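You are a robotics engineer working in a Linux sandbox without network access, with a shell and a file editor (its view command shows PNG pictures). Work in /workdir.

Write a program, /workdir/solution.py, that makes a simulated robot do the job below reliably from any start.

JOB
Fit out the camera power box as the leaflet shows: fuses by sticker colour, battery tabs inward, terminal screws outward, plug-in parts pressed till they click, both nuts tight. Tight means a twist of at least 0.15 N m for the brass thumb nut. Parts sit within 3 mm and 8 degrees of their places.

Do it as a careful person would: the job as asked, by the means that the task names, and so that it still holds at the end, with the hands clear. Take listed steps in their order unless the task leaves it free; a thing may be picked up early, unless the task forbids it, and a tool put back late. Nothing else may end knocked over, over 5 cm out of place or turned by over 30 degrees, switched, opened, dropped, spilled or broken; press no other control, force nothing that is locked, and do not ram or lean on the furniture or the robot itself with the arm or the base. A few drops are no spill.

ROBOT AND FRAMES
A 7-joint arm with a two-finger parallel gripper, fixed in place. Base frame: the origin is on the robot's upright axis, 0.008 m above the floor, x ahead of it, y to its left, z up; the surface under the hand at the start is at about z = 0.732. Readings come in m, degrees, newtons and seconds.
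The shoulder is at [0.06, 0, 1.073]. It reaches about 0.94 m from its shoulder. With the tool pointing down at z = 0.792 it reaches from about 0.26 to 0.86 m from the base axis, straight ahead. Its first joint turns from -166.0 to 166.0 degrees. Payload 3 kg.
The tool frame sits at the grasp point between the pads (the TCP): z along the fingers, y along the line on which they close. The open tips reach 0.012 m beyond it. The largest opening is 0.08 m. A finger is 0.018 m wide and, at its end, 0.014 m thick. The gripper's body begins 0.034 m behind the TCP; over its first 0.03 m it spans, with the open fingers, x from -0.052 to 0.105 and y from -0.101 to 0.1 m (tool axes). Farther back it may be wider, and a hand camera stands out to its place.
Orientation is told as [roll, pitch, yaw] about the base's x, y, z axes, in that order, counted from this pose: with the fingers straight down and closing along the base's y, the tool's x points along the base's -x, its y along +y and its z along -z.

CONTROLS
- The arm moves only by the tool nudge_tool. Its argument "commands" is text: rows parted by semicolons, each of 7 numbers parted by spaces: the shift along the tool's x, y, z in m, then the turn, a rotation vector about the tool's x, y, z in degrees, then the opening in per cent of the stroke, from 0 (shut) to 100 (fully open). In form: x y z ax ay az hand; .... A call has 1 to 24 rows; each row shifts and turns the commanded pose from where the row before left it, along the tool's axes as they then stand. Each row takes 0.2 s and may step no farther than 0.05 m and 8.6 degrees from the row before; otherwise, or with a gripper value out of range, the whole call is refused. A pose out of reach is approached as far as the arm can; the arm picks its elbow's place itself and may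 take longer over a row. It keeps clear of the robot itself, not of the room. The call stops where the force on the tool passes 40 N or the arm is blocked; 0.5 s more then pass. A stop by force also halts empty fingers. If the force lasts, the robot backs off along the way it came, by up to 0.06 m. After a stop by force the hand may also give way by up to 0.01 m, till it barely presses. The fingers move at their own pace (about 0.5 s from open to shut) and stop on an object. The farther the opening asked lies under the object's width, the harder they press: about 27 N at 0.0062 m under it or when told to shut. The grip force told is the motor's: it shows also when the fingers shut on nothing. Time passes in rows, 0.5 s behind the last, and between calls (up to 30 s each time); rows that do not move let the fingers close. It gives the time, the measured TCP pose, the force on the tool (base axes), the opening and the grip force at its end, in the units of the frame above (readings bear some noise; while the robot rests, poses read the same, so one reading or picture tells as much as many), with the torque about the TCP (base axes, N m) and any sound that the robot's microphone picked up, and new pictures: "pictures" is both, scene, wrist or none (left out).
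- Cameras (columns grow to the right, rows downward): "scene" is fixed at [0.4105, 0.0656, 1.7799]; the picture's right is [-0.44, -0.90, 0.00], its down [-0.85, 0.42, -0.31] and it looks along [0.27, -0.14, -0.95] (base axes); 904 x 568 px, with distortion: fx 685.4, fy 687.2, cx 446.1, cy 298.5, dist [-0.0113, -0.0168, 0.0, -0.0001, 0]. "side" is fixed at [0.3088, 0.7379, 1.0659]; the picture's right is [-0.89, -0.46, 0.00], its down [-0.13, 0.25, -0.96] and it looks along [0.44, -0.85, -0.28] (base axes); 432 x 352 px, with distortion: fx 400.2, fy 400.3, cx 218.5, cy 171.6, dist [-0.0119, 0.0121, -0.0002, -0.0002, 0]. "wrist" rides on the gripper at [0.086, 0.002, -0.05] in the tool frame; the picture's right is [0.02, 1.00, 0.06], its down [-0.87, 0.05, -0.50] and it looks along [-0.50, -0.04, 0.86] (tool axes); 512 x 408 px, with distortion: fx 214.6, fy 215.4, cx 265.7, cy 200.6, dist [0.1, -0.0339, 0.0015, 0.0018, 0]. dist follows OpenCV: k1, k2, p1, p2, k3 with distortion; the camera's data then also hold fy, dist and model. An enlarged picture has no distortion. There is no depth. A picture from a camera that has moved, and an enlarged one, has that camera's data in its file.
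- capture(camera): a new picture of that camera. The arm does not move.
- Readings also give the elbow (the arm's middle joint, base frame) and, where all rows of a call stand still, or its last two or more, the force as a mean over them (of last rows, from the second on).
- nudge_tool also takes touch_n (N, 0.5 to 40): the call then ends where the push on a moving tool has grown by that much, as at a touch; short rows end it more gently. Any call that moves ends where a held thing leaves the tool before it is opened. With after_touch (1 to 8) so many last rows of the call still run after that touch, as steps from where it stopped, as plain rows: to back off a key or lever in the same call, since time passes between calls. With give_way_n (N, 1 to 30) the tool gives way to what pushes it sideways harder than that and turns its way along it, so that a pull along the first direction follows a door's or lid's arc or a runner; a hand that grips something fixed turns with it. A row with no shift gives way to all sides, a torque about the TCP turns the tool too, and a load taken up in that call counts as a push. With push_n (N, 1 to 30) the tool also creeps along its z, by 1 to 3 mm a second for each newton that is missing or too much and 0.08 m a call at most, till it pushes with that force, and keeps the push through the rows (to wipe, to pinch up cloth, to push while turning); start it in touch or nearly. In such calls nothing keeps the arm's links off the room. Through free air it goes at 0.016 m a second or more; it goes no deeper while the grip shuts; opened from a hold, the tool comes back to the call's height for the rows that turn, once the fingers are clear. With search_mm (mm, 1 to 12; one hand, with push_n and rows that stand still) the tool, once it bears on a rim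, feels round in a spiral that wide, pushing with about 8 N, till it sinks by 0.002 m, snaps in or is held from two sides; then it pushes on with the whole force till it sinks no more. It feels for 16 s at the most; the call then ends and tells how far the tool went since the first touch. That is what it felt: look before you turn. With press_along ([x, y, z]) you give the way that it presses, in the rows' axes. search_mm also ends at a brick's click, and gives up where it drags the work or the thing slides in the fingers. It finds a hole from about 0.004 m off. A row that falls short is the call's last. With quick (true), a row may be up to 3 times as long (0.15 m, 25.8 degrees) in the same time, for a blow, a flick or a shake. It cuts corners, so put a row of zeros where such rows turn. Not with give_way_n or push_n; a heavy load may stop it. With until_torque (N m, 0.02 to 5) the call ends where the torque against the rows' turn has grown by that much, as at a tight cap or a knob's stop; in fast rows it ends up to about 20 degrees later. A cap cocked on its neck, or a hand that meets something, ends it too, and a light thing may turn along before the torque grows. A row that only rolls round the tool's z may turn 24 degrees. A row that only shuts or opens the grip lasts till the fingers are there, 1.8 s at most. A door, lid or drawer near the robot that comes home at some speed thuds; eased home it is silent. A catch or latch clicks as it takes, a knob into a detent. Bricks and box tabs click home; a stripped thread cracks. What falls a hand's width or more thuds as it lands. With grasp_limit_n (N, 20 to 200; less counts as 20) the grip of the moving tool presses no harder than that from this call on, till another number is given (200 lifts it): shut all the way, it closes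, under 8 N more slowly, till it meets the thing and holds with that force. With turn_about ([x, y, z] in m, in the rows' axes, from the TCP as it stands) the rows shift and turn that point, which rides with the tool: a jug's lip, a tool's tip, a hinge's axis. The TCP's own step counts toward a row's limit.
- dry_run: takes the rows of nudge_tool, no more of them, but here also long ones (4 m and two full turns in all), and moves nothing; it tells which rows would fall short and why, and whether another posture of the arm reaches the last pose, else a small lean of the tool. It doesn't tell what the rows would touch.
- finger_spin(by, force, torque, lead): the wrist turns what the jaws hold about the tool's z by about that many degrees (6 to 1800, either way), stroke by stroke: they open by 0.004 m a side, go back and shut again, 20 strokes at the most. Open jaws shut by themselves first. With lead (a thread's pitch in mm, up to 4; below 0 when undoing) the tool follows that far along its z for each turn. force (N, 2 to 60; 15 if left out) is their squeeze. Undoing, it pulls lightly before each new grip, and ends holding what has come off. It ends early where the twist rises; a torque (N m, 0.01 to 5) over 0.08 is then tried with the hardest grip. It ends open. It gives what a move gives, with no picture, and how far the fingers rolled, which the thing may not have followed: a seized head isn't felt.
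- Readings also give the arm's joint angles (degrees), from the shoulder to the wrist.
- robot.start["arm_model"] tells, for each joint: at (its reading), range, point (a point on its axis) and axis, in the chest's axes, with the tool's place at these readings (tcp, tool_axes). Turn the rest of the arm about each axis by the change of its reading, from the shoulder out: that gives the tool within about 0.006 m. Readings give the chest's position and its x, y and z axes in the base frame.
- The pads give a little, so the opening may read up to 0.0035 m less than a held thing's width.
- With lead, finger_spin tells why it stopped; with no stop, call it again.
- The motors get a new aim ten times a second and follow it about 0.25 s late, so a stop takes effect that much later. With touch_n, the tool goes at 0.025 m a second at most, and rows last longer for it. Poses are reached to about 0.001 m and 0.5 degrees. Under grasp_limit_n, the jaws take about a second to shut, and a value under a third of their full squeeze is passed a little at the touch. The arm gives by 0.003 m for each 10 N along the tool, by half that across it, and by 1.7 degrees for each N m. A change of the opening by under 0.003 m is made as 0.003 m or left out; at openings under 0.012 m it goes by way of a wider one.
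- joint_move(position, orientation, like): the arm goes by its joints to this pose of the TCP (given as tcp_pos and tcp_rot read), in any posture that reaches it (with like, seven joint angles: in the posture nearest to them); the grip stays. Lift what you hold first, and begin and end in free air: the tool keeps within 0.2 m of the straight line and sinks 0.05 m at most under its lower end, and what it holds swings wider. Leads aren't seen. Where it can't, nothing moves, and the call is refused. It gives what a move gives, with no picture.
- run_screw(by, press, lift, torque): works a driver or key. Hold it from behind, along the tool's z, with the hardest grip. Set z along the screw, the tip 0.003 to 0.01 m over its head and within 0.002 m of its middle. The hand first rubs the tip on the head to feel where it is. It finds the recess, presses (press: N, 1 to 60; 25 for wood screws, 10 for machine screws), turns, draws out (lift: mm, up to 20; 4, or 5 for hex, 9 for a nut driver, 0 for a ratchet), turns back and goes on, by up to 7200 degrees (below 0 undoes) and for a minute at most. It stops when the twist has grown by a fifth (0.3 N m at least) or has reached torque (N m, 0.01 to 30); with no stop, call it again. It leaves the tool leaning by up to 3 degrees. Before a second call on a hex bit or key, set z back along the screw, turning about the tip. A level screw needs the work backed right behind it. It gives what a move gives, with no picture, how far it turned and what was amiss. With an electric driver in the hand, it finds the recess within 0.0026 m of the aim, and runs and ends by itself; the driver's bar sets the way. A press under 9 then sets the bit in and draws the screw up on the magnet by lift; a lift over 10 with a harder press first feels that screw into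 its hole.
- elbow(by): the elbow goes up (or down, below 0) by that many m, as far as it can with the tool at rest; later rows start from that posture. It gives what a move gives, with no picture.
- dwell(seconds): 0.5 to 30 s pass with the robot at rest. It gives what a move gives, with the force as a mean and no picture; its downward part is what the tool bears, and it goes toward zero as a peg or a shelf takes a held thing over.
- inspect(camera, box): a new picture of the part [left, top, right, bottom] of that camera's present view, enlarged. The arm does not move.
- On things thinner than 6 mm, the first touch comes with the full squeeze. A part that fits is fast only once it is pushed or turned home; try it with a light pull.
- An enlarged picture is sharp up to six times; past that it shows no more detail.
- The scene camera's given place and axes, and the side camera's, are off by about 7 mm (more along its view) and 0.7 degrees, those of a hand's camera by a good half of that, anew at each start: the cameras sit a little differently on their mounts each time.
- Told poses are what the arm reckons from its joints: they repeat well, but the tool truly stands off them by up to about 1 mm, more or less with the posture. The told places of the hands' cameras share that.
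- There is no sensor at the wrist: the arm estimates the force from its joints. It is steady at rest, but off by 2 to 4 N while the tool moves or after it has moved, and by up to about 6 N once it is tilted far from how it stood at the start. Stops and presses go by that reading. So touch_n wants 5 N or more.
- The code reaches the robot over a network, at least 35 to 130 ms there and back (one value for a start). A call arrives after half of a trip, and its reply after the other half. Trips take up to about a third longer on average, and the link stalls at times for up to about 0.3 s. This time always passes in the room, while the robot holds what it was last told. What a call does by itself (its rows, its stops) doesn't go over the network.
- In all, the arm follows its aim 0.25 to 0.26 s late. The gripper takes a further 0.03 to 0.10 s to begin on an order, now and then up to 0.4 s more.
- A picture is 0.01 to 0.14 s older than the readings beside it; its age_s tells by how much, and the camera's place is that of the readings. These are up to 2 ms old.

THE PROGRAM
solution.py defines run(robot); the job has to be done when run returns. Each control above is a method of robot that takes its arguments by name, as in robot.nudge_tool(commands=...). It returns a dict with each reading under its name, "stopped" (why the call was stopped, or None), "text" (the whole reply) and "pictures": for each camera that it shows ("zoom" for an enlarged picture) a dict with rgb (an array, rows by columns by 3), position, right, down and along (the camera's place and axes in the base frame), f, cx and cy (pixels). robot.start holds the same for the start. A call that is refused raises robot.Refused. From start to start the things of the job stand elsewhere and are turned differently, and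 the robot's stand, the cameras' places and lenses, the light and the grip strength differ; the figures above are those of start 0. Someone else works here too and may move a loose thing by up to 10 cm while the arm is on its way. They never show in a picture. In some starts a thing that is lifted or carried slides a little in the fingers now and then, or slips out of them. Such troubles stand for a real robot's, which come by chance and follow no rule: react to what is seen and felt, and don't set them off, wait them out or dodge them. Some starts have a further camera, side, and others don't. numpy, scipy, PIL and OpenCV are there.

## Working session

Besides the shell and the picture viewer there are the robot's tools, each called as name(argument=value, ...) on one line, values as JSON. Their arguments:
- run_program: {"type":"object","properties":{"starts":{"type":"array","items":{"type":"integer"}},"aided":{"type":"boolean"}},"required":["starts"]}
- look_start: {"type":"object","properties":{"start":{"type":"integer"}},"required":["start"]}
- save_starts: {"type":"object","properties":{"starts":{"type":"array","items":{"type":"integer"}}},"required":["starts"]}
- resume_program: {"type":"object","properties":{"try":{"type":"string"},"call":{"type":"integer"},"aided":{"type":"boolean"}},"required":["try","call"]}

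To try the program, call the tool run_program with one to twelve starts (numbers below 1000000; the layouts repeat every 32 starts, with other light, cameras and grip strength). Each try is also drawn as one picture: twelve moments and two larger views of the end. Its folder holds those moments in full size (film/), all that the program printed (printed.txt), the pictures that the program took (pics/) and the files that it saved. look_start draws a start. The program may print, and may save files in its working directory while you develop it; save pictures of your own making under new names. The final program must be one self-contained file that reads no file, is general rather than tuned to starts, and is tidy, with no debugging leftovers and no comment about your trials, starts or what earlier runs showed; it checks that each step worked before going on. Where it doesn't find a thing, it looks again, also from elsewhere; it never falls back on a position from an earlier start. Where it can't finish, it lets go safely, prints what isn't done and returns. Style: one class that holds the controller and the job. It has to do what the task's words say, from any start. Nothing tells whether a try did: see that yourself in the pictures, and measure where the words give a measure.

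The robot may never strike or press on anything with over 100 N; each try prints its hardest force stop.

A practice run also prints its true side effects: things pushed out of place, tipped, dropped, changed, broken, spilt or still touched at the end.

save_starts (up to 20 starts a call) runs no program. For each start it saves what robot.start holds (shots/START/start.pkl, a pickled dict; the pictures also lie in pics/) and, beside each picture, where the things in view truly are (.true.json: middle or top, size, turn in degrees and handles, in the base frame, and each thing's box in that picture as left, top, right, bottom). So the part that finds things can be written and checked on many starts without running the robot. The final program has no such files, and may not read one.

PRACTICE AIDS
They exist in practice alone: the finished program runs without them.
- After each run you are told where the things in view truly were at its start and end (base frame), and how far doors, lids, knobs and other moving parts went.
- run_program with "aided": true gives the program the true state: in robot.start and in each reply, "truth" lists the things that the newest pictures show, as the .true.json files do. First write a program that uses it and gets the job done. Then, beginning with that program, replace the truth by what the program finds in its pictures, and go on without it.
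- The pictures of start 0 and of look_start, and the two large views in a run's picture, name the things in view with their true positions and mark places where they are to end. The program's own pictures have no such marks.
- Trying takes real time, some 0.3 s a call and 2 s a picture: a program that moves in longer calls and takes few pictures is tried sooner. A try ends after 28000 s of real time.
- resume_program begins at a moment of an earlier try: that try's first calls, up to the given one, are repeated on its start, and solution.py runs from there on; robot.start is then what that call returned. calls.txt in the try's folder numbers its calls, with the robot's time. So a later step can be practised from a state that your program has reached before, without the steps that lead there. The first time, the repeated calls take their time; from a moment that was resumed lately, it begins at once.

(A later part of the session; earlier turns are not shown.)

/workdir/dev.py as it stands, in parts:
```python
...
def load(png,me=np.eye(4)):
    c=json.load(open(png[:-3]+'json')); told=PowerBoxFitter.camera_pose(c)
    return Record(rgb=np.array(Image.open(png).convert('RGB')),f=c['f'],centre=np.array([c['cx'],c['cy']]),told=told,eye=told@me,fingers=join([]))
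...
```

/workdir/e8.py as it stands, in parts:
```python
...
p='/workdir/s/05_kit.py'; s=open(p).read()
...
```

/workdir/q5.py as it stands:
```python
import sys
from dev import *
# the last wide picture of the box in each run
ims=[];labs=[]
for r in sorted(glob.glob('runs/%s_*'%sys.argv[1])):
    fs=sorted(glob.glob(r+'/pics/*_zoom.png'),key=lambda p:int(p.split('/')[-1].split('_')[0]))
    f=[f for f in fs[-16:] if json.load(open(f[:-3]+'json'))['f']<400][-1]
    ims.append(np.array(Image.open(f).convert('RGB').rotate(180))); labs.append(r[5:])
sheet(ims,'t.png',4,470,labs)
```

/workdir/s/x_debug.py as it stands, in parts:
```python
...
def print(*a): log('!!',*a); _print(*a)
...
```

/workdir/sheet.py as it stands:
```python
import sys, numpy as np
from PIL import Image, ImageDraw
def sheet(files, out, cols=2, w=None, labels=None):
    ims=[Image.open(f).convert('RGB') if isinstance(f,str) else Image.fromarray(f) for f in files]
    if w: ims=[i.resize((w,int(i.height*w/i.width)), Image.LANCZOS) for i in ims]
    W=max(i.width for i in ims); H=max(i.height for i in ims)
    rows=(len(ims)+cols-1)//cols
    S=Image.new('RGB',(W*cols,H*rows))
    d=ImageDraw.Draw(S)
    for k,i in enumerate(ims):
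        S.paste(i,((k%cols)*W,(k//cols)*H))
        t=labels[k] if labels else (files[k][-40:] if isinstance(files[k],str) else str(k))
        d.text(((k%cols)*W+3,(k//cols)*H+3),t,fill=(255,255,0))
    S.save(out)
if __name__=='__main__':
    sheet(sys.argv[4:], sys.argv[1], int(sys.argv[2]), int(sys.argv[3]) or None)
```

run_program(starts=[200,201,202,203,204,205,206,207,208,209])

```text
start 200: the program ran to its end; ended at 2070 s after 984 calls; force stops 0; side effects: none; picture: runs/070_start200/film.png
truly, at the start (base frame, m): stand-by battery middle [0.763, -0.338, 0.778], turned -134.0 degrees; battery strap middle [0.689, -0.361, 0.764], turned 105.0 degrees; orange fuse middle [0.675, 0.242, 0.764], turned 92.0 degrees; terminal block middle [0.546, 0.207, 0.76], turned 60.0 degrees; purple fuse middle [0.655, 0.336, 0.755], turned -28.0 degrees; terminal block middle [0.509, 0.349, 0.75], turned 81.0 degrees; red fuse middle [0.677, 0.173, 0.762], turned 91.0 degrees; terminal block middle [0.559, 0.124, 0.76], turned 64.0 degrees; red fuse middle [0.664, 0.106, 0.755], turned 134.0 degrees; terminal block middle [0.564, 0.33, 0.76], turned -77.0 degrees; orange fuse middle [0.704, 0.245, 0.755], turned -180.0 degrees; terminal block middle [0.624, 0.295, 0.76], turned -65.0 degrees; purple fuse middle [0.697, 0.329, 0.755], turned -138.0 degrees; terminal block middle [0.629, 0.151, 0.76], turned 91.0 degrees; relay middle [0.619, -0.282, 0.766], turned -64.0 degrees; supply module middle [0.811, 0.211, 0.767], turned 4.0 degrees
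truly, at the end (base frame, m): stand-by battery middle [0.767, -0.14, 0.782], turned -87.0 degrees; battery strap middle [0.767, -0.14, 0.812], turned 93.0 degrees; orange fuse middle [0.683, 0.053, 0.779], turned 93.0 degrees; terminal block middle [0.647, -0.118, 0.779], turned -88.0 degrees; purple fuse middle [0.691, -0.116, 0.779], turned -88.0 degrees; terminal block middle [0.645, -0.084, 0.779], turned -87.0 degrees; red fuse middle [0.686, -0.015, 0.779], turned 92.0 degrees; terminal block middle [0.64, 0.017, 0.779], turned -87.0 degrees; red fuse middle [0.688, -0.048, 0.779], turned -88.0 degrees; terminal block middle [0.644, -0.05, 0.779], turned -87.0 degrees; orange fuse middle [0.689, -0.082, 0.779], turned -87.0 degrees; terminal block middle [0.642, -0.017, 0.779], turned -87.0 degrees; purple fuse middle [0.685, 0.019, 0.779], turned -87.0 degrees; terminal block middle [0.639, 0.051, 0.779], turned -87.0 degrees; relay middle [0.671, -0.184, 0.781], turned 3.0 degrees; supply module middle [0.758, 0.02, 0.771], turned -87.0 degrees
Trying again: the strap is no longer where it was
The power box is fitted out.

start 201: the program ran to its end; ended at 2315 s after 1108 calls; force stops 0; side effects: none; picture: runs/070_start201/film.png
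truly, at the start (base frame, m): stand-by battery middle [0.82, 0.295, 0.769], turned 52.0 degrees; battery strap middle [0.805, 0.206, 0.755], turned 132.0 degrees; orange fuse middle [0.398, 0.635, 0.754], turned -45.0 degrees; terminal block middle [0.208, 0.63, 0.741], turned -68.0 degrees; purple fuse middle [0.41, 0.713, 0.746], turned -114.0 degrees; terminal block middle [0.273, 0.614, 0.751], turned 16.0 degrees; red fuse middle [0.447, 0.585, 0.754], turned -45.0 degrees; terminal block middle [0.355, 0.626, 0.751], turned -34.0 degrees; red fuse middle [0.452, 0.622, 0.746], turned 114.0 degrees; terminal block middle [0.36, 0.522, 0.751], turned 72.0 degrees; orange fuse middle [0.456, 0.542, 0.746], turned -19.0 degrees; terminal block middle [0.327, 0.559, 0.751], turned 65.0 degrees; purple fuse middle [0.4, 0.589, 0.746], turned -131.0 degrees; terminal block middle [0.344, 0.469, 0.741], turned -89.0 degrees; relay middle [0.678, 0.229, 0.757], turned -87.0 degrees; supply module middle [0.489, 0.665, 0.758], turned -44.0 degrees
truly, at the end (base frame, m): stand-by battery middle [0.702, 0.423, 0.772], turned -45.0 degrees; battery strap middle [0.703, 0.422, 0.801], turned 134.0 degrees; orange fuse middle [0.52, 0.507, 0.77], turned -46.0 degrees; terminal block middle [0.512, 0.454, 0.769], turned -46.0 degrees; purple fuse middle [0.634, 0.391, 0.77], turned -46.0 degrees; terminal block middle [0.581, 0.385, 0.769], turned -45.0 degrees; red fuse middle [0.565, 0.461, 0.77], turned -45.0 degrees; terminal block middle [0.49, 0.478, 0.769], turned -45.0 degrees; red fuse middle [0.588, 0.438, 0.77], turned -46.0 degrees; terminal block middle [0.603, 0.362, 0.769], turned -46.0 degrees; orange fuse middle [0.611, 0.414, 0.77], turned -45.0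 degrees; terminal block middle [0.535, 0.431, 0.769], turned -45.0 degrees; purple fuse middle [0.543, 0.484, 0.77], turned -46.0 degrees; terminal block middle [0.558, 0.408, 0.769], turned -46.0 degrees; relay middle [0.662, 0.33, 0.771], turned -46.0 degrees; supply module middle [0.595, 0.531, 0.762], turned -45.0 degrees
Trying again: the terminal slipped out of the fingers
Trying again: the terminal slipped out of the fingers
Trying again: the terminal slipped out of the fingers
Trying again: the terminal slipped out of the fingers
Trying again: the terminal slipped out of the fingers
The power box is fitted out.

start 202: the program ran to its end; ended at 2060 s after 1012 calls; force stops 0; side effects: none; picture: runs/070_start202/film.png
truly, at the start (base frame, m): stand-by battery middle [0.821, -0.389, 0.769], turned 172.0 degrees; battery strap middle [0.708, -0.359, 0.755], turned -108.0 degrees; orange fuse middle [0.723, 0.268, 0.745], turned 87.0 degrees; terminal block middle [0.708, 0.159, 0.75], turned 158.0 degrees; purple fuse middle [0.749, 0.299, 0.754], turned -93.0 degrees; terminal block middle [0.685, 0.115, 0.75], turned 0.0 degrees; red fuse middle [0.741, 0.155, 0.754], turned 89.0 degrees; terminal block middle [0.638, 0.35, 0.744], turned 132.0 degrees; red fuse middle [0.739, 0.119, 0.754], turned -93.0 degrees; terminal block middle [0.585, 0.152, 0.741], turned 67.0 degrees; orange fuse middle [0.822, 0.269, 0.745], turned -99.0 degrees; terminal block middle [0.686, 0.226, 0.75], turned -171.0 degrees; purple fuse middle [0.797, 0.326, 0.745], turned -26.0 degrees; terminal block middle [0.639, 0.257, 0.75], turned -43.0 degrees; relay middle [0.728, -0.259, 0.757], turned 172.0 degrees; supply module middle [0.874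, 0.189, 0.758], turned -71.0 degrees
truly, at the end (base frame, m): stand-by battery middle [0.793, -0.15, 0.772], turned -93.0 degrees; battery strap middle [0.794, -0.151, 0.801], turned -94.0 degrees; orange fuse middle [0.732, 0.045, 0.77], turned -94.0 degrees; terminal block middle [0.69, 0.048, 0.769], turned -93.0 degrees; purple fuse middle [0.731, 0.012, 0.77], turned -94.0 degrees; terminal block middle [0.687, 0.015, 0.769], turned -94.0 degrees; red fuse middle [0.729, -0.021, 0.769], turned 86.0 degrees; terminal block middle [0.681, -0.085, 0.769], turned -94.0 degrees; red fuse middle [0.727, -0.054, 0.769], turned -94.0 degrees; terminal block middle [0.683, -0.051, 0.769], turned -93.0 degrees; orange fuse middle [0.725, -0.087, 0.77], turned -93.0 degrees; terminal block middle [0.685, -0.018, 0.769], turned -94.0 degrees; purple fuse middle [0.723, -0.12, 0.77], turned -93.0 degrees; terminal block middle [0.679, -0.118, 0.769], turned -93.0 degrees; relay middle [0.696, -0.184, 0.771], turned 87.0 degrees; supply module middle [0.802, 0.005, 0.762], turned -93.0 degrees
The power box is fitted out.

start 203: the program ran to its end; ended at 2158 s after 1023 calls; force stops 0; side effects: none; picture: runs/070_start203/film.png
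truly, at the start (base frame, m): stand-by battery middle [0.742, -0.318, 0.771], turned 37.0 degrees; battery strap middle [0.666, -0.331, 0.757], turned 104.0 degrees; orange fuse middle [0.601, 0.258, 0.756], turned -84.0 degrees; terminal block middle [0.476, 0.331, 0.753], turned 26.0 degrees; purple fuse middle [0.642, 0.288, 0.748], turned 166.0 degrees; terminal block middle [0.557, 0.204, 0.753], turned 87.0 degrees; red fuse middle [0.592, 0.203, 0.748], turned -104.0 degrees; terminal block middle [0.551, 0.268, 0.753], turned 15.0 degrees; red fuse middle [0.613, 0.149, 0.756], turned -84.0 degrees; terminal block middle [0.543, 0.338, 0.753], turned 162.0 degrees; orange fuse middle [0.605, 0.222, 0.756], turned -84.0 degrees; terminal block middle [0.425, 0.241, 0.743], turned -105.0 degrees; purple fuse middle [0.629, 0.347, 0.748], turned -23.0 degrees; terminal block middle [0.464, 0.365, 0.743], turned 24.0 degrees; relay middle [0.575, -0.299, 0.759], turned 129.0 degrees; supply module middle [0.756, 0.253, 0.76], turned 75.0 degrees
truly, at the end (base frame, m): stand-by battery middle [0.712, -0.111, 0.775], turned -84.0 degrees; battery strap middle [0.713, -0.111, 0.804], turned 96.0 degrees; orange fuse middle [0.632, -0.059, 0.772], turned -84.0 degrees; terminal block middle [0.586, -0.03, 0.772], turned -84.0 degrees; purple fuse middle [0.636, -0.093, 0.772], turned 96.0 degrees; terminal block middle [0.575, 0.07, 0.772], turned -84.0 degrees; red fuse middle [0.629, -0.026, 0.772], turned -84.0 degrees; terminal block middle [0.582, 0.003, 0.772], turned -84.0 degrees; red fuse middle [0.625, 0.008, 0.772], turned -84.0 degrees; terminal block middle [0.578, 0.037, 0.772], turned -84.0 degrees; orange fuse middle [0.618, 0.075, 0.772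], turned -84.0 degrees; terminal block middle [0.589, -0.064, 0.772], turned -84.0 degrees; purple fuse middle [0.622, 0.041, 0.772], turned -84.0 degrees; terminal block middle [0.593, -0.097, 0.772], turned -84.0 degrees; relay middle [0.621, -0.161, 0.773], turned -173.0 degrees; supply module middle [0.695, 0.046, 0.764], turned 96.0 degrees
Trying again: the supply slipped out of the fingers
Trying again: the fuse did not go into the holder
Trying again: the terminal slipped out of the fingers
The power box is fitted out.

start 204: the program ran to its end; ended at 2004 s after 882 calls; force stops 1, the hardest at 45 N; side effects: none; picture: runs/070_start204/film.png
truly, at the start (base frame, m): stand-by battery middle [0.726, -0.437, 0.777], turned -106.0 degrees; battery strap middle [0.659, -0.42, 0.763], turned -90.0 degrees; orange fuse middle [0.669, 0.18, 0.762], turned -90.0 degrees; terminal block middle [0.566, 0.21, 0.758], turned 164.0 degrees; purple fuse middle [0.65, 0.267, 0.753], turned -108.0 degrees; terminal block middle [0.535, 0.142, 0.758], turned 84.0 degrees; red fuse middle [0.67, 0.106, 0.762], turned -90.0 degrees; terminal block middle [0.643, 0.149, 0.758], turned -19.0 degrees; red fuse middle [0.67, 0.069, 0.762], turned -90.0 degrees; terminal block middle [0.546, 0.106, 0.758], turned 116.0 degrees; orange fuse middle [0.711, 0.216, 0.753], turned 150.0 degrees; terminal block middle [0.5, 0.175, 0.748], turned 69.0 degrees; purple fuse middle [0.703, 0.114, 0.753], turned -111.0 degrees; terminal block middle [0.605, 0.276, 0.758], turned 42.0 degrees; relay middle [0.617, -0.332, 0.765], turned -74.0 degrees; supply module middle [0.784, 0.154, 0.766], turned -2.0 degrees
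truly, at the end (base frame, m): stand-by battery middle [0.744, -0.202, 0.78], turned -90.0 degrees; battery strap middle [0.744, -0.203, 0.81], turned -90.0 degrees; orange fuse middle [0.669, -0.006, 0.778], turned -90.0 degrees; terminal block middle [0.625, -0.108, 0.777], turned -90.0 degrees; purple fuse middle [0.669, -0.175, 0.778], turned -90.0 degrees; terminal block middle [0.625, -0.142, 0.777], turned -89.0 degrees; red fuse middle [0.669, -0.108, 0.777], turned -90.0 degrees; terminal block middle [0.624, -0.04, 0.777], turned -90.0 degrees; red fuse middle [0.669, -0.074, 0.778], turned -90.0 degrees; terminal block middle [0.624, -0.006, 0.777], turned -90.0 degrees; orange fuse middle [0.669, -0.142, 0.778], turned 90.0 degrees; terminal block middle [0.625, -0.176, 0.777], turned -90.0 degrees; purple fuse middle [0.669, -0.04, 0.777], turned -89.0 degrees; terminal block middle [0.625, -0.074, 0.777], turned -90.0 degrees; relay middle [0.647, -0.243, 0.779], turned 0.0 degrees; supply module middle [0.742, -0.042, 0.77], turned -90.0 degrees
The power box is fitted out.

start 205: the program ran to its end; ended at 2442 s after 1181 calls; force stops 1, the hardest at 53 N; side effects: none; picture: runs/070_start205/film.png
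truly, at the start (base frame, m): stand-by battery middle [0.847, 0.253, 0.78], turned -179.0 degrees; battery strap middle [0.774, 0.186, 0.767], turned -48.0 degrees; orange fuse middle [0.397, 0.681, 0.757], turned 68.0 degrees; terminal block middle [0.365, 0.453, 0.762], turned -17.0 degrees; purple fuse middle [0.448, 0.611, 0.757], turned 116.0 degrees; terminal block middle [0.246, 0.577, 0.762], turned 4.0 degrees; red fuse middle [0.376, 0.735, 0.757], turned 118.0 degrees; terminal block middle [0.399, 0.555, 0.762], turned -13.0 degrees; red fuse middle [0.433, 0.54, 0.757], turned -65.0 degrees; terminal block middle [0.264, 0.65, 0.762], turned 18.0 degrees; orange fuse middle [0.393, 0.598, 0.757], turned -120.0 degrees; terminal block middle [0.303, 0.431, 0.752], turned -28.0 degrees; purple fuse middle [0.39, 0.643, 0.757], turned 122.0 degrees; terminal block middle [0.352, 0.492, 0.762], turned 132.0 degrees; relay middle [0.656, 0.183, 0.769], turned 121.0 degrees; supply module middle [0.499, 0.669, 0.769], turned 141.0 degrees
truly, at the end (base frame, m): stand-by battery middle [0.683, 0.384, 0.784], turned -48.0 degrees; battery strap middle [0.684, 0.386, 0.813], turned -48.0 degrees; orange fuse middle [0.591, 0.38, 0.781], turned 132.0 degrees; terminal block middle [0.471, 0.45, 0.781], turned -48.0 degrees; purple fuse middle [0.525, 0.454, 0.781], turned -48.0 degrees; terminal block middle [0.581, 0.327, 0.781], turned -48.0 degrees; red fuse middle [0.569, 0.405, 0.781], turned -48.0 degrees; terminal block middle [0.493, 0.425, 0.781], turned -48.0 degrees; red fuse middle [0.547, 0.429, 0.781], turned -48.0 degrees; terminal block middle [0.559, 0.352, 0.781], turned -48.0 degrees; orange fuse middle [0.503, 0.479, 0.781], turned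 132.0 degrees; terminal block middle [0.537, 0.376, 0.781], turned -48.0 degrees; purple fuse middle [0.613, 0.356, 0.781], turned -48.0 degrees; terminal block middle [0.515, 0.401, 0.781], turned -48.0 degrees; relay middle [0.64, 0.292, 0.782], turned 42.0 degrees; supply module middle [0.58, 0.5, 0.773], turned 132.0 degrees
Trying again: the fingers did not get round the battery
Trying again: the fuse did not go into the holder
Trying again: the orange fuse slipped out of the fingers
Trying again: the orange fuse slipped out of the fingers
The power box is fitted out.

start 206: the program ran to its end; ended at 2284 s after 1060 calls; force stops 0; side effects: none; picture: runs/070_start206/film.png
truly, at the start (base frame, m): stand-by battery middle [0.885, 0.259, 0.771], turned 104.0 degrees; battery strap middle [0.809, 0.179, 0.758], turned -46.0 degrees; orange fuse middle [0.435, 0.672, 0.749], turned 68.0 degrees; terminal block middle [0.373, 0.588, 0.754], turned 30.0 degrees; purple fuse middle [0.414, 0.779, 0.739], turned -109.0 degrees; terminal block middle [0.28, 0.625, 0.747], turned 14.0 degrees; red fuse middle [0.475, 0.543, 0.757], turned 127.0 degrees; terminal block middle [0.337, 0.525, 0.754], turned -149.0 degrees; red fuse middle [0.477, 0.513, 0.749], turned 86.0 degrees; terminal block middle [0.37, 0.501, 0.754], turned -37.0 degrees; orange fuse middle [0.448, 0.576, 0.757], turned -46.0 degrees; terminal block middle [0.221, 0.581, 0.744], turned -105.0 degrees; purple fuse middle [0.434, 0.585, 0.749], turned 136.0 degrees; terminal block middle [0.299, 0.674, 0.744], turned -108.0 degrees; relay middle [0.807, 0.239, 0.76], turned -106.0 degrees; supply module middle [0.508, 0.654, 0.761], turned -156.0 degrees
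truly, at the end (base frame, m): stand-by battery middle [0.726, 0.385, 0.775], turned -46.0 degrees; battery strap middle [0.726, 0.386, 0.803], turned -46.0 degrees; orange fuse middle [0.634, 0.379, 0.772], turned -46.0 degrees; terminal block middle [0.604, 0.35, 0.772], turned -46.0 degrees; purple fuse middle [0.567, 0.449, 0.772], turned -46.0 degrees; terminal block middle [0.537, 0.42, 0.772], turned -46.0 degrees; red fuse middle [0.59, 0.426, 0.772], turned 134.0 degrees; terminal block middle [0.626, 0.326, 0.772], turned -47.0 degrees; red fuse middle [0.612, 0.402, 0.772], turned -46.0 degrees; terminal block middle [0.559, 0.397, 0.772], turned -46.0 degrees; orange fuse middle [0.545, 0.472, 0.772], turned -46.0 degrees; terminal block middle [0.582, 0.373, 0.772], turned -47.0 degrees; purple fuse middle [0.656, 0.355, 0.772], turned -46.0 degrees; terminal block middle [0.515, 0.443, 0.772], turned -46.0 degrees; relay middle [0.685, 0.294, 0.773], turned -136.0 degrees; supply module middle [0.62, 0.495, 0.765], turned 134.0 degrees
Trying again: the terminal is no longer where it was
Trying again: the terminal slipped out of the fingers
The power box is fitted out.

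start 207: the program ran to its end; ended at 1931 s after 893 calls; force stops 0; side effects: none; picture: runs/070_start207/film.png
truly, at the start (base frame, m): stand-by battery middle [0.733, -0.259, 0.777], turned 160.0 degrees; battery strap middle [0.655, -0.268, 0.763], turned 86.0 degrees; orange fuse middle [0.634, 0.31, 0.762], turned -88.0 degrees; terminal block middle [0.528, 0.272, 0.759], turned -51.0 degrees; purple fuse middle [0.65, 0.363, 0.754], turned 1.0 degrees; terminal block middle [0.511, 0.372, 0.759], turned -178.0 degrees; red fuse middle [0.636, 0.397, 0.754], turned 94.0 degrees; terminal block middle [0.576, 0.371, 0.759], turned 65.0 degrees; red fuse middle [0.638, 0.202, 0.762], turned -88.0 degrees; terminal block middle [0.547, 0.425, 0.749], turned 45.0 degrees; orange fuse middle [0.635, 0.274, 0.762], turned -88.0 degrees; terminal block middle [0.587, 0.302, 0.759], turned 103.0 degrees; purple fuse middle [0.669, 0.255, 0.754], turned 30.0 degrees; terminal block middle [0.517, 0.231, 0.759], turned 173.0 degrees; relay middle [0.592, -0.189, 0.765], turned 179.0 degrees; supply module middle [0.787, 0.267, 0.766], turned 168.0 degrees
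truly, at the end (base frame, m): stand-by battery middle [0.718, -0.057, 0.781], turned -88.0 degrees; battery strap middle [0.719, -0.059, 0.809], turned 92.0 degrees; orange fuse middle [0.644, -0.002, 0.778], turned -87.0 degrees; terminal block middle [0.597, 0.095, 0.777], turned -88.0 degrees; purple fuse middle [0.646, -0.035, 0.778], turned -88.0 degrees; terminal block middle [0.603, -0.036, 0.777], turned -87.0 degrees; red fuse middle [0.643, 0.031, 0.778], turned 92.0 degrees; terminal block middle [0.6, 0.029, 0.777], turned -88.0 degrees; red fuse middle [0.642, 0.064, 0.778], turned -88.0 degrees; terminal block middle [0.602, -0.004, 0.777], turned -88.0 degrees; orange fuse middle [0.639, 0.13, 0.778], turned -88.0 degrees; terminal block middle [0.596, 0.128, 0.777], turned -87.0 degrees; purple fuse middle [0.64, 0.097, 0.778], turned -88.0 degrees; terminal block middle [0.599, 0.062, 0.777], turned -88.0 degrees; relay middle [0.626, -0.1, 0.779], turned -177.0 degrees; supply module middle [0.712, 0.097, 0.77], turned 92.0 degrees
The power box is fitted out.

start 208: the program ran to its end; ended at 2335 s after 1125 calls; force stops 2, the hardest at 48 N; side effects: none; picture: runs/070_start208/film.png
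truly, at the start (base frame, m): stand-by battery middle [0.862, 0.224, 0.766], turned 83.0 degrees; battery strap middle [0.782, 0.158, 0.753], turned 140.0 degrees; orange fuse middle [0.477, 0.603, 0.744], turned 103.0 degrees; terminal block middle [0.311, 0.55, 0.749], turned 146.0 degrees; purple fuse middle [0.338, 0.69, 0.744], turned -14.0 degrees; terminal block middle [0.411, 0.473, 0.749], turned 62.0 degrees; red fuse middle [0.39, 0.619, 0.744], turned -165.0 degrees; terminal block middle [0.285, 0.604, 0.749], turned 18.0 degrees; red fuse middle [0.461, 0.632, 0.744], turned -168.0 degrees; terminal block middle [0.354, 0.541, 0.749], turned -51.0 degrees; orange fuse middle [0.504, 0.616, 0.744], turned 116.0 degrees; terminal block middle [0.441, 0.539, 0.749], turned 3.0 degrees; purple fuse middle [0.382, 0.761, 0.734], turned -48.0 degrees; terminal block middle [0.339, 0.45, 0.739], turned 161.0 degrees; relay middle [0.795, 0.256, 0.755], turned 51.0 degrees; supply module middle [0.584, 0.684, 0.756], turned 135.0 degrees
truly, at the end (base frame, m): stand-by battery middle [0.697, 0.381, 0.77], turned -50.0 degrees; battery strap middle [0.697, 0.382, 0.798], turned 130.0 degrees; orange fuse middle [0.605, 0.381, 0.767], turned -50.0 degrees; terminal block middle [0.572, 0.353, 0.767], turned -50.0 degrees; purple fuse middle [0.626, 0.356, 0.767], turned -50.0 degrees; terminal block middle [0.509, 0.428, 0.767], turned -50.0 degrees; red fuse middle [0.584, 0.405, 0.767], turned -50.0 degrees; terminal block middle [0.551, 0.378, 0.767], turned -50.0 degrees; red fuse middle [0.562, 0.43, 0.767], turned -50.0 degrees; terminal block middle [0.53, 0.403, 0.767], turned -49.0 degrees; orange fuse middle [0.52, 0.48, 0.767], turned -50.0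 degrees; terminal block middle [0.488, 0.453, 0.767], turned -50.0 degrees; purple fuse middle [0.541, 0.455, 0.767], turned 130.0 degrees; terminal block middle [0.593, 0.328, 0.767], turned -50.0 degrees; relay middle [0.65, 0.292, 0.768], turned 130.0 degrees; supply module middle [0.597, 0.499, 0.76], turned 130.0 degrees
The power box is fitted out.

start 209: the program ran to its end; ended at 2062 s after 925 calls; force stops 0; side effects: none; picture: runs/070_start209/film.png
truly, at the start (base frame, m): stand-by battery middle [0.719, -0.422, 0.784], turned 58.0 degrees; battery strap middle [0.63, -0.406, 0.77], turned -115.0 degrees; orange fuse middle [0.723, 0.225, 0.761], turned -109.0 degrees; terminal block middle [0.571, 0.27, 0.766], turned -6.0 degrees; purple fuse middle [0.676, 0.166, 0.761], turned -104.0 degrees; terminal block middle [0.597, 0.193, 0.766], turned 176.0 degrees; red fuse middle [0.675, 0.112, 0.761], turned -19.0 degrees; terminal block middle [0.494, 0.185, 0.756], turned 169.0 degrees; red fuse middle [0.648, 0.061, 0.769], turned -90.0 degrees; terminal block middle [0.516, 0.299, 0.756], turned -104.0 degrees; orange fuse middle [0.641, 0.113, 0.761], turned -73.0 degrees; terminal block middle [0.539, 0.257, 0.766], turned -118.0 degrees; purple fuse middle [0.666, 0.22, 0.761], turned -91.0 degrees; terminal block middle [0.526, 0.068, 0.766], turned 104.0 degrees; relay middle [0.578, -0.374, 0.772], turned 112.0 degrees; supply module middle [0.749, 0.134, 0.773], turned -157.0 degrees
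truly, at the end (base frame, m): stand-by battery middle [0.714, -0.198, 0.787], turned -91.0 degrees; battery strap middle [0.715, -0.2, 0.816], turned -91.0 degrees; orange fuse middle [0.644, -0.14, 0.785], turned -91.0 degrees; terminal block middle [0.603, -0.042, 0.784], turned -91.0 degrees; purple fuse middle [0.644, -0.173, 0.785], turned -91.0 degrees; terminal block middle [0.603, -0.075, 0.784], turned -90.0 degrees; red fuse middle [0.645, -0.108, 0.785], turned -91.0 degrees; terminal block middle [0.602, -0.172, 0.784], turned -90.0 degrees; red fuse middle [0.645, -0.075, 0.785], turned -91.0 degrees; terminal block middle [0.602, -0.14, 0.784], turned -91.0 degrees; orange fuse middle [0.646, -0.01, 0.785], turned -90.0 degrees; terminal block middle [0.603, -0.107, 0.784], turned -91.0 degrees; purple fuse middle [0.645, -0.043, 0.784], turned -90.0 degrees; terminal block middle [0.604, -0.01, 0.784], turned -91.0 degrees; relay middle [0.621, -0.236, 0.786], turned 89.0 degrees; supply module middle [0.716, -0.046, 0.777], turned -90.0 degrees
The power box is fitted out.
```

```bash
cd /workdir && python q5.py 070; grep -n finger_spin runs/070_start200/calls.txt | cut -c1-260; grep -il "thud\|crack" runs/070_*/*.txt; for d in runs/070_*; do cmp $d/solution.py solution.py; done; python - <<'E'
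from PIL import Image
print(Image.open('runs/070_start200/film.png').size, Image.open(sorted(__import__('glob').glob('runs/070_start200/film/*'))[-1]).size)
E
cat > q6.py <<'E'
from dev import *
ims=[];labs=[]
for r in sorted(glob.glob('runs/070_*')):
    fs=sorted(glob.glob(r+'/pics/*_zoom.png'),key=lambda p:int(p.split('/')[-1].split('_')[0]))
    ims.append(np.array(Image.open(fs[-1]).convert('RGB').rotate(180))); labs.append(r[5:])
sheet(ims,'t2.png',5,380,labs)
E
python q6.py
```

```text
269:269 455.7 s finger_spin
271:271 509.9 s finger_spin
273:273 557.0 s finger_spin
302:302 638.7 s finger_spin
304:304 693.5 s finger_spin
306:306 757.1 s finger_spin
318:318 798.9 s finger_spin
320:320 812.4 s finger_spin
328:328 841.7 s finger_spin
330:330 858.1 s finger_spin
339:339 881.2 s finger_spin
341:341 894.7 s finger_spin
349:349 917.9 s finger_spin
351:351 942.3 s finger_spin
(1280, 1000) (640, 400)
```

View /workdir/t.png

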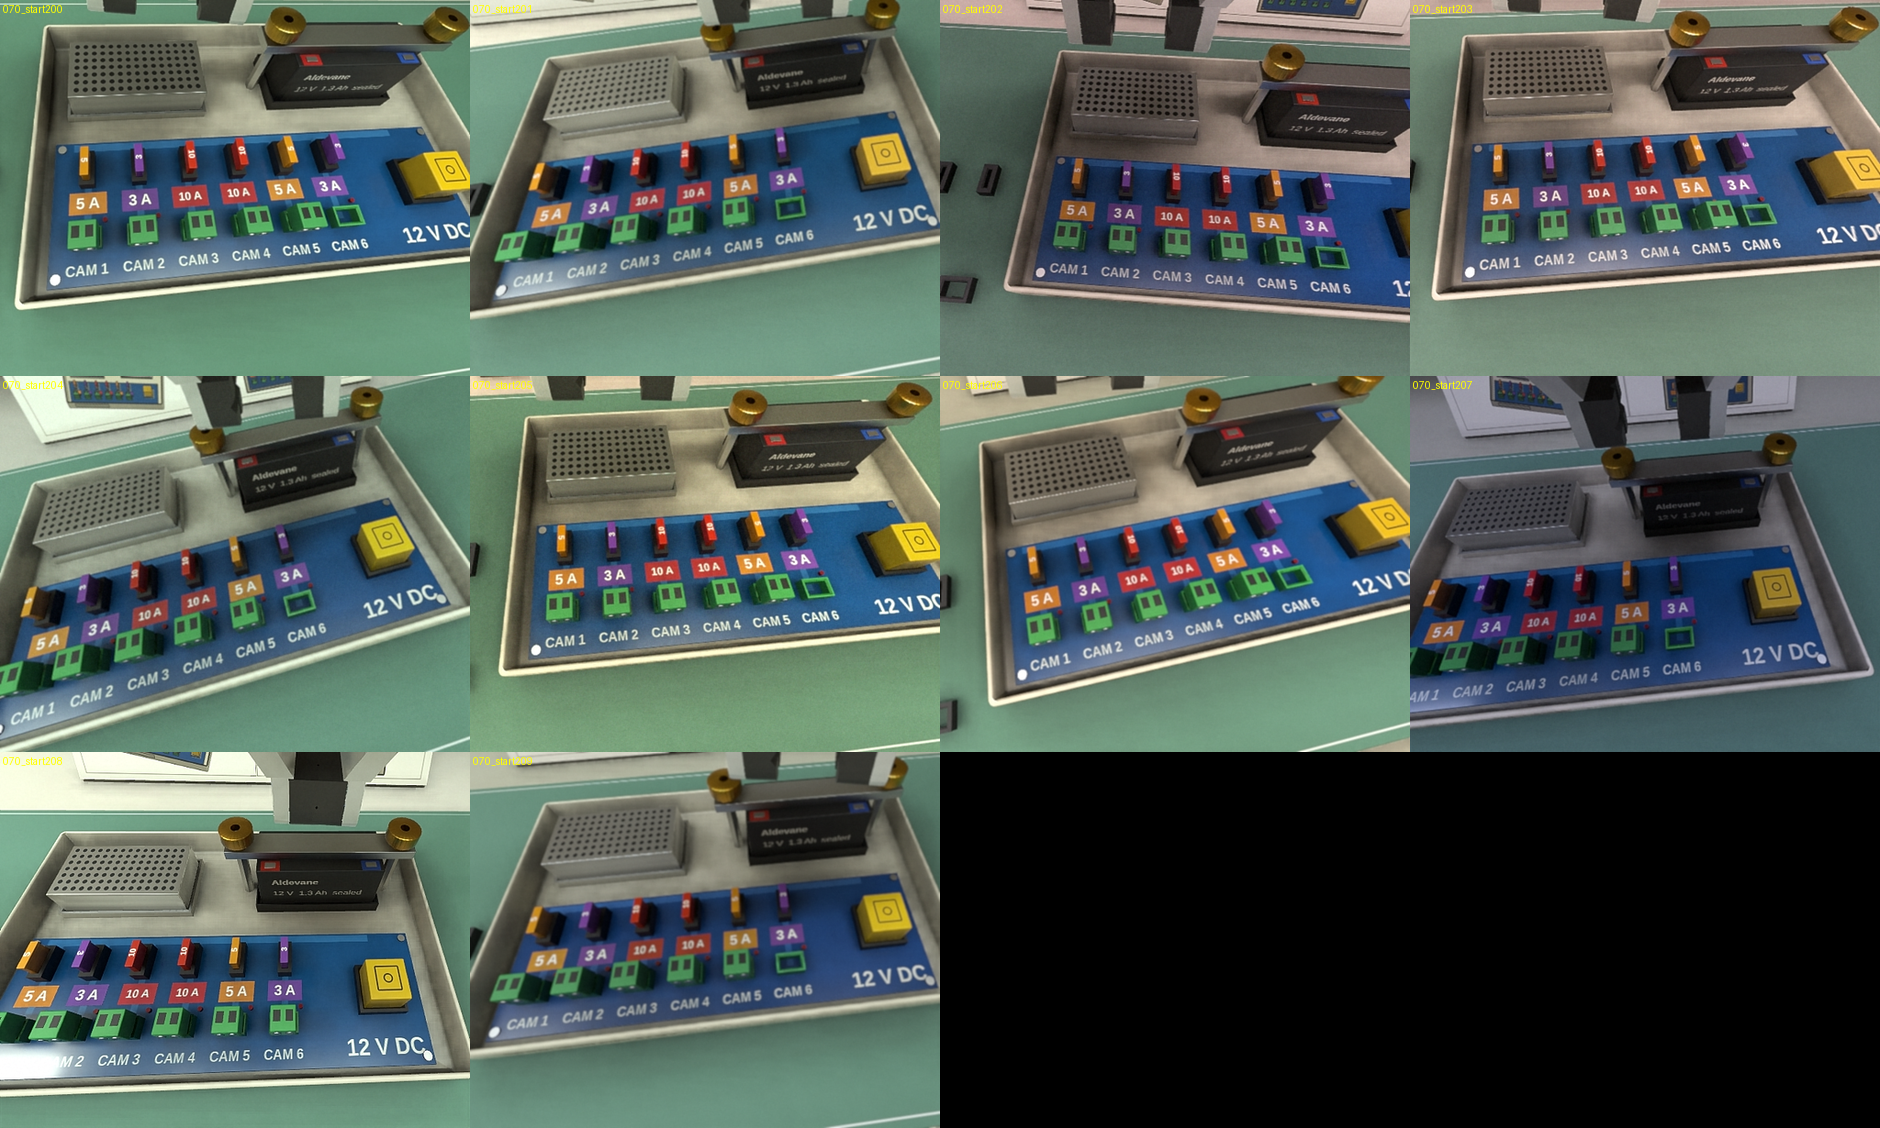

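View /workdir/t2.png

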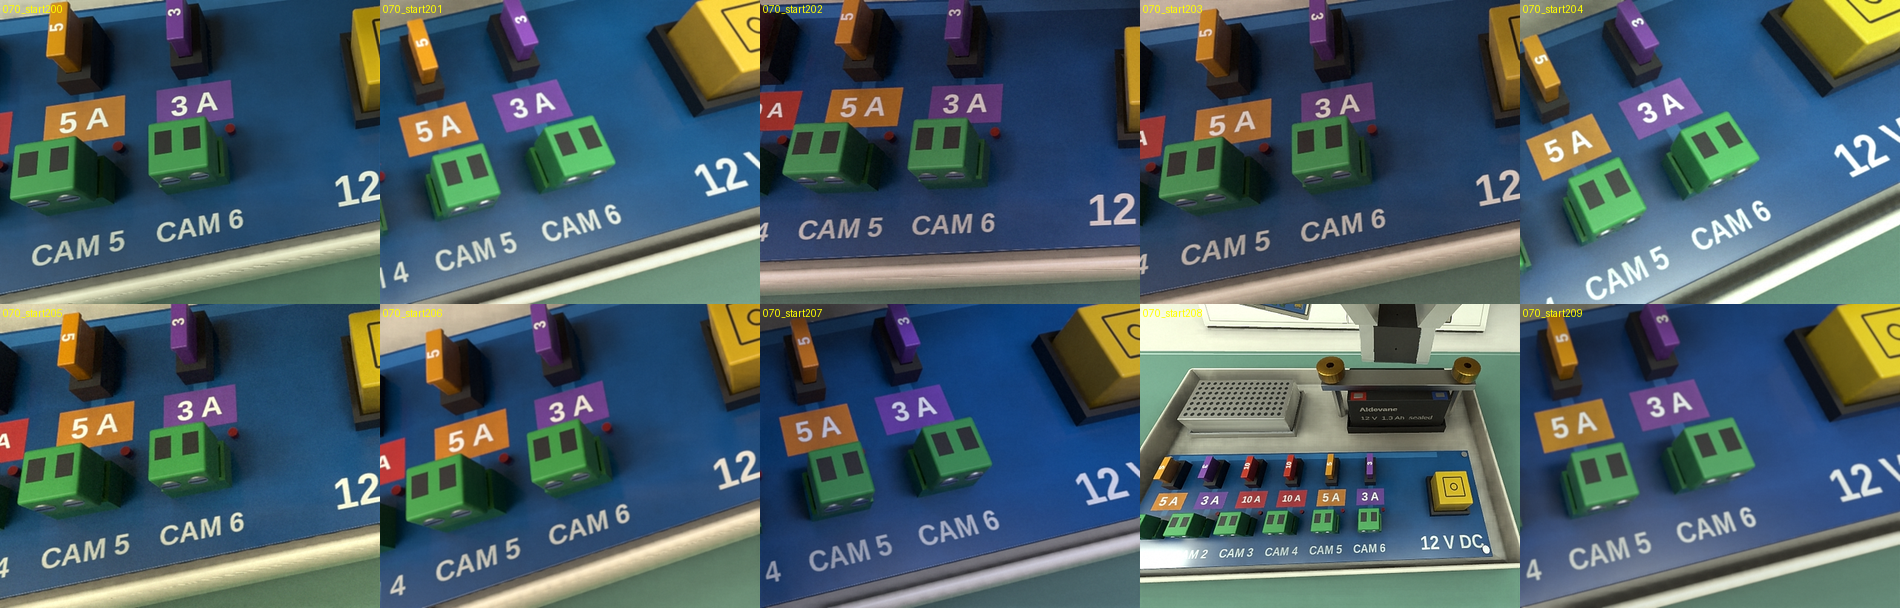

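View /workdir/runs/070_start205/film.png

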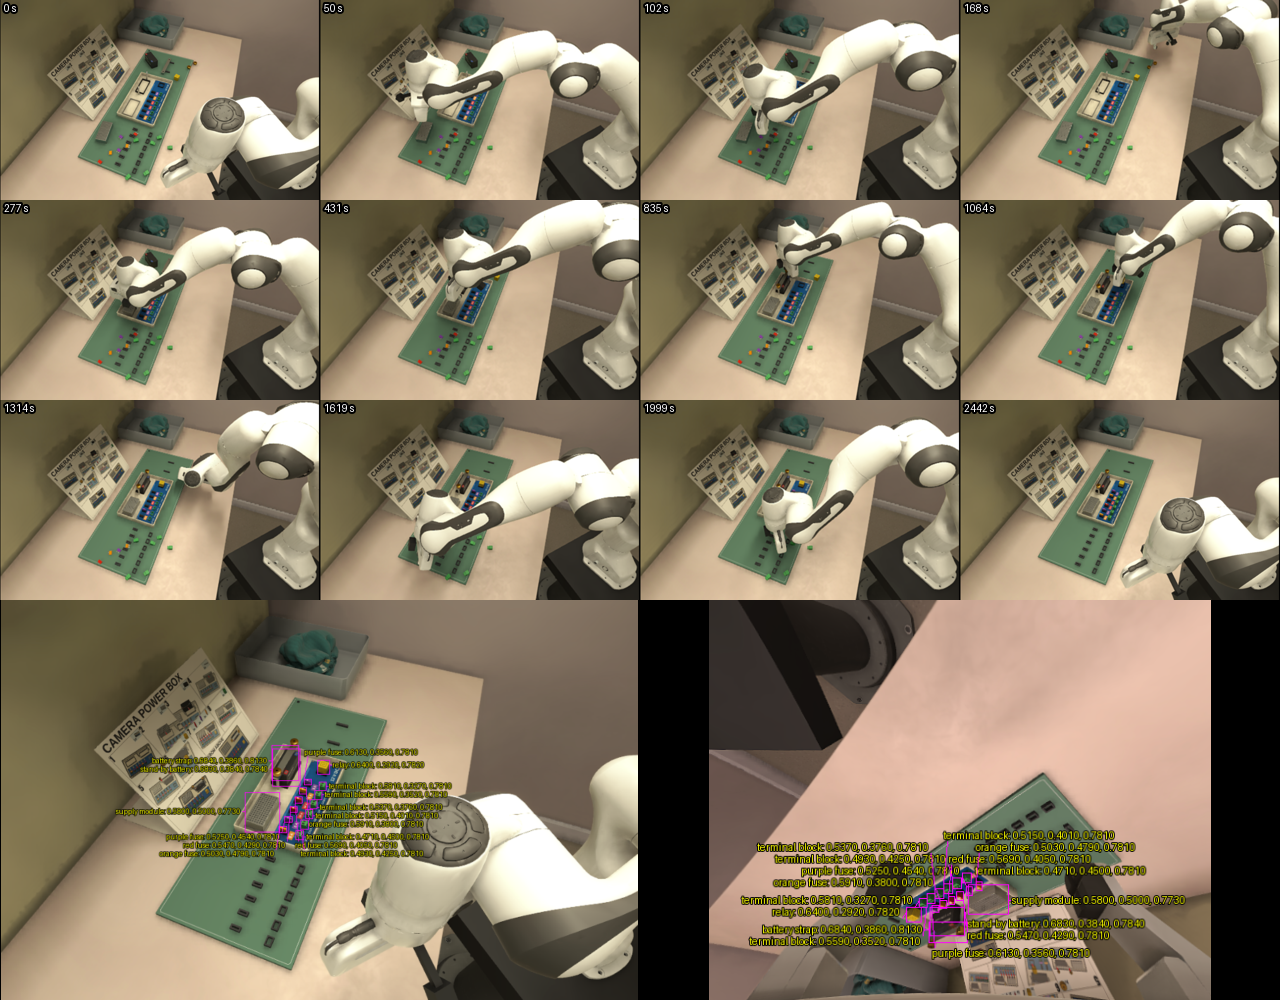

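```bash
cd /workdir && cat > q7.py <<'E'
from dev import *
import solution as S
# true end positions, mm: battery, strap, then O T P T R T R T O T P T, relay, supply
E={200:"767 -140 767 -140 683 53 647 -118 691 -116 645 -84 686 -15 640 17 688 -48 644 -50 689 -82 642 -17 685 19 639 51 671 -184 758 20",
201:"702 423 703 422 520 507 512 454 634 391 581 385 565 461 490 478 588 438 603 362 611 414 535 431 543 484 558 408 662 330 595 531",
202:"793 -150 794 -151 732 45 690 48 731 12 687 15 729 -21 681 -85 727 -54 683 -51 725 -87 685 -18 723 -120 679 -118 696 -184 802 5",
203:"712 -111 713 -111 632 -59 586 -30 636 -93 575 70 629 -26 582 3 625 8 578 37 618 75 589 -64 622 41 593 -97 621 -161 695 46",
204:"744 -202 744 -203 669 -6 625 -108 669 -175 625 -142 669 -108 624 -40 669 -74 624 -6 669 -142 625 -176 669 -40 625 -74 647 -243 742 -42",
205:"683 384 684 386 591 380 471 450 525 454 581 327 569 405 493 425 547 429 559 352 503 479 537 376 613 356 515 401 640 292 580 500",
206:"726 385 726 386 634 379 604 350 567 449 537 420 590 426 626 326 612 402 559 397 545 472 582 373 656 355 515 443 685 294 620 495",
207:"718 -57 719 -59 644 -2 597 95 646 -35 603 -36 643 31 600 29 642 64 602 -4 639 130 596 128 640 97 599 62 626 -100 712 97",
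208:"697 381 697 382 605 381 572 353 626 356 509 428 584 405 551 378 562 430 530 403 520 480 488 453 541 455 593 328 650 292 597 499",
209:"714 -198 715 -200 644 -140 603 -42 644 -173 603 -75 645 -108 602 -172 645 -75 602 -140 646 -10 603 -107 645 -43 604 -10 621 -236 716 -46"}
C=S.COLUMNS
seat={'B':[112+95.4j],'S':[112+95.3j],'Y':[152-1.6j],'U':[-48+95.2j],'T':C-22.5j,'O':C[[0,4]]+21.55j,'P':C[[1,5]]+21.55j,'R':C[[2,3]]+21.55j}
K='BSOTPTRTRTOTPTYU'
for n,t in E.items():
    v=np.array(t.split(),float); p=v[::2]+1j*v[1::2]
    a=(p[-1]-p[-2])/(seat['U'][0]-seat['Y'][0]); b=p[-1]-a*seat['U'][0]
    q=np.array([min(seat[k],key=lambda s:abs(a*s+b-x)) for k,x in zip(K,p)])
    A=np.column_stack([q,np.ones(16)]); r=np.abs(A@np.linalg.lstsq(A,p,rcond=None)[0]-p)
    print(n,'distinct seats',len(set(q)),'worst %.1f mm'%r.max(),K[r.argmax()])
fs=sorted(glob.glob('runs/070_start202/pics/*_zoom.png'),key=lambda p:int(p.split('/')[-1].split('_')[0]))
last=max(int(l.split()[0]) for l in open('runs/070_start202/calls.txt') if 'finger_spin' in l)
P=np.array([790,-210,818.]); got=[]
for f in fs:
    c=json.load(open(f[:-3]+'json')); L=(P-np.array(c['position'])*1000)@np.column_stack([c['right'],c['down'],c['along']])
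    px=L[:2]/L[2]*c['f']+(c['cx'],c['cy'])
    if L[2]>0 and 10<px[0]<500 and 10<px[1]<400: got.append(f)
print('last spin',last,got[-3:])
film=Image.open(sorted(glob.glob('runs/070_start202/film/*'))[-1]).convert('RGB')
sheet([np.array(Image.open(f).convert('RGB').rotate(180)) for f in got[-2:]]+[np.array(film)],'t.png',3,640,[f.split('/')[-1] for f in got[-2:]]+['end'])
E
python q7.py; awk 'length>120' solution.py | wc -l; cmp solution.py runs/070_start200/solution.py && echo same
```

```text
200 distinct seats 16 worst 1.0 mm S
201 distinct seats 16 worst 1.0 mm S
202 distinct seats 16 worst 1.0 mm S
203 distinct seats 16 worst 1.1 mm S
204 distinct seats 16 worst 1.0 mm P
205 distinct seats 16 worst 1.7 mm S
206 distinct seats 16 worst 1.0 mm S
207 distinct seats 16 worst 1.3 mm S
208 distinct seats 16 worst 0.7 mm O
209 distinct seats 16 worst 1.2 mm B
last spin 394 ['runs/070_start202/pics/918_zoom.png', 'runs/070_start202/pics/971_zoom.png', 'runs/070_start202/pics/1024_zoom.png']
0
same
```

View /workdir/t.png

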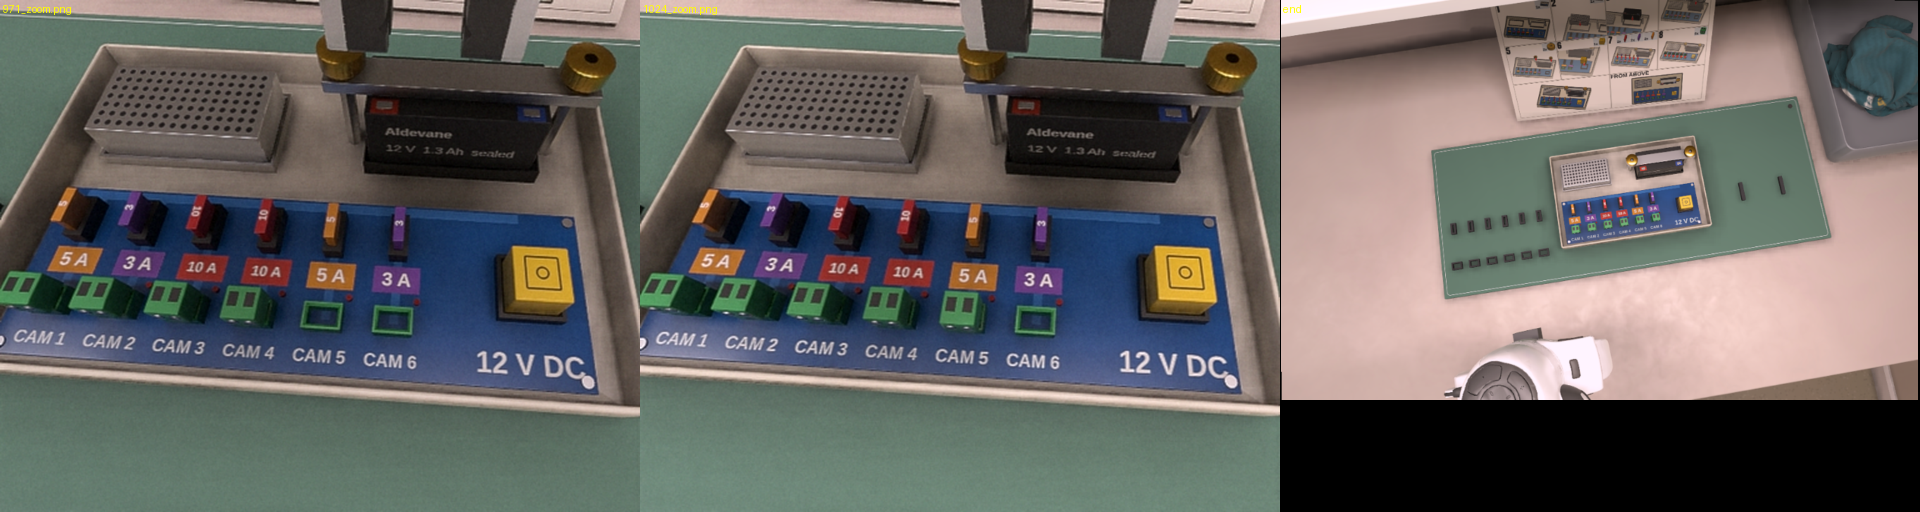

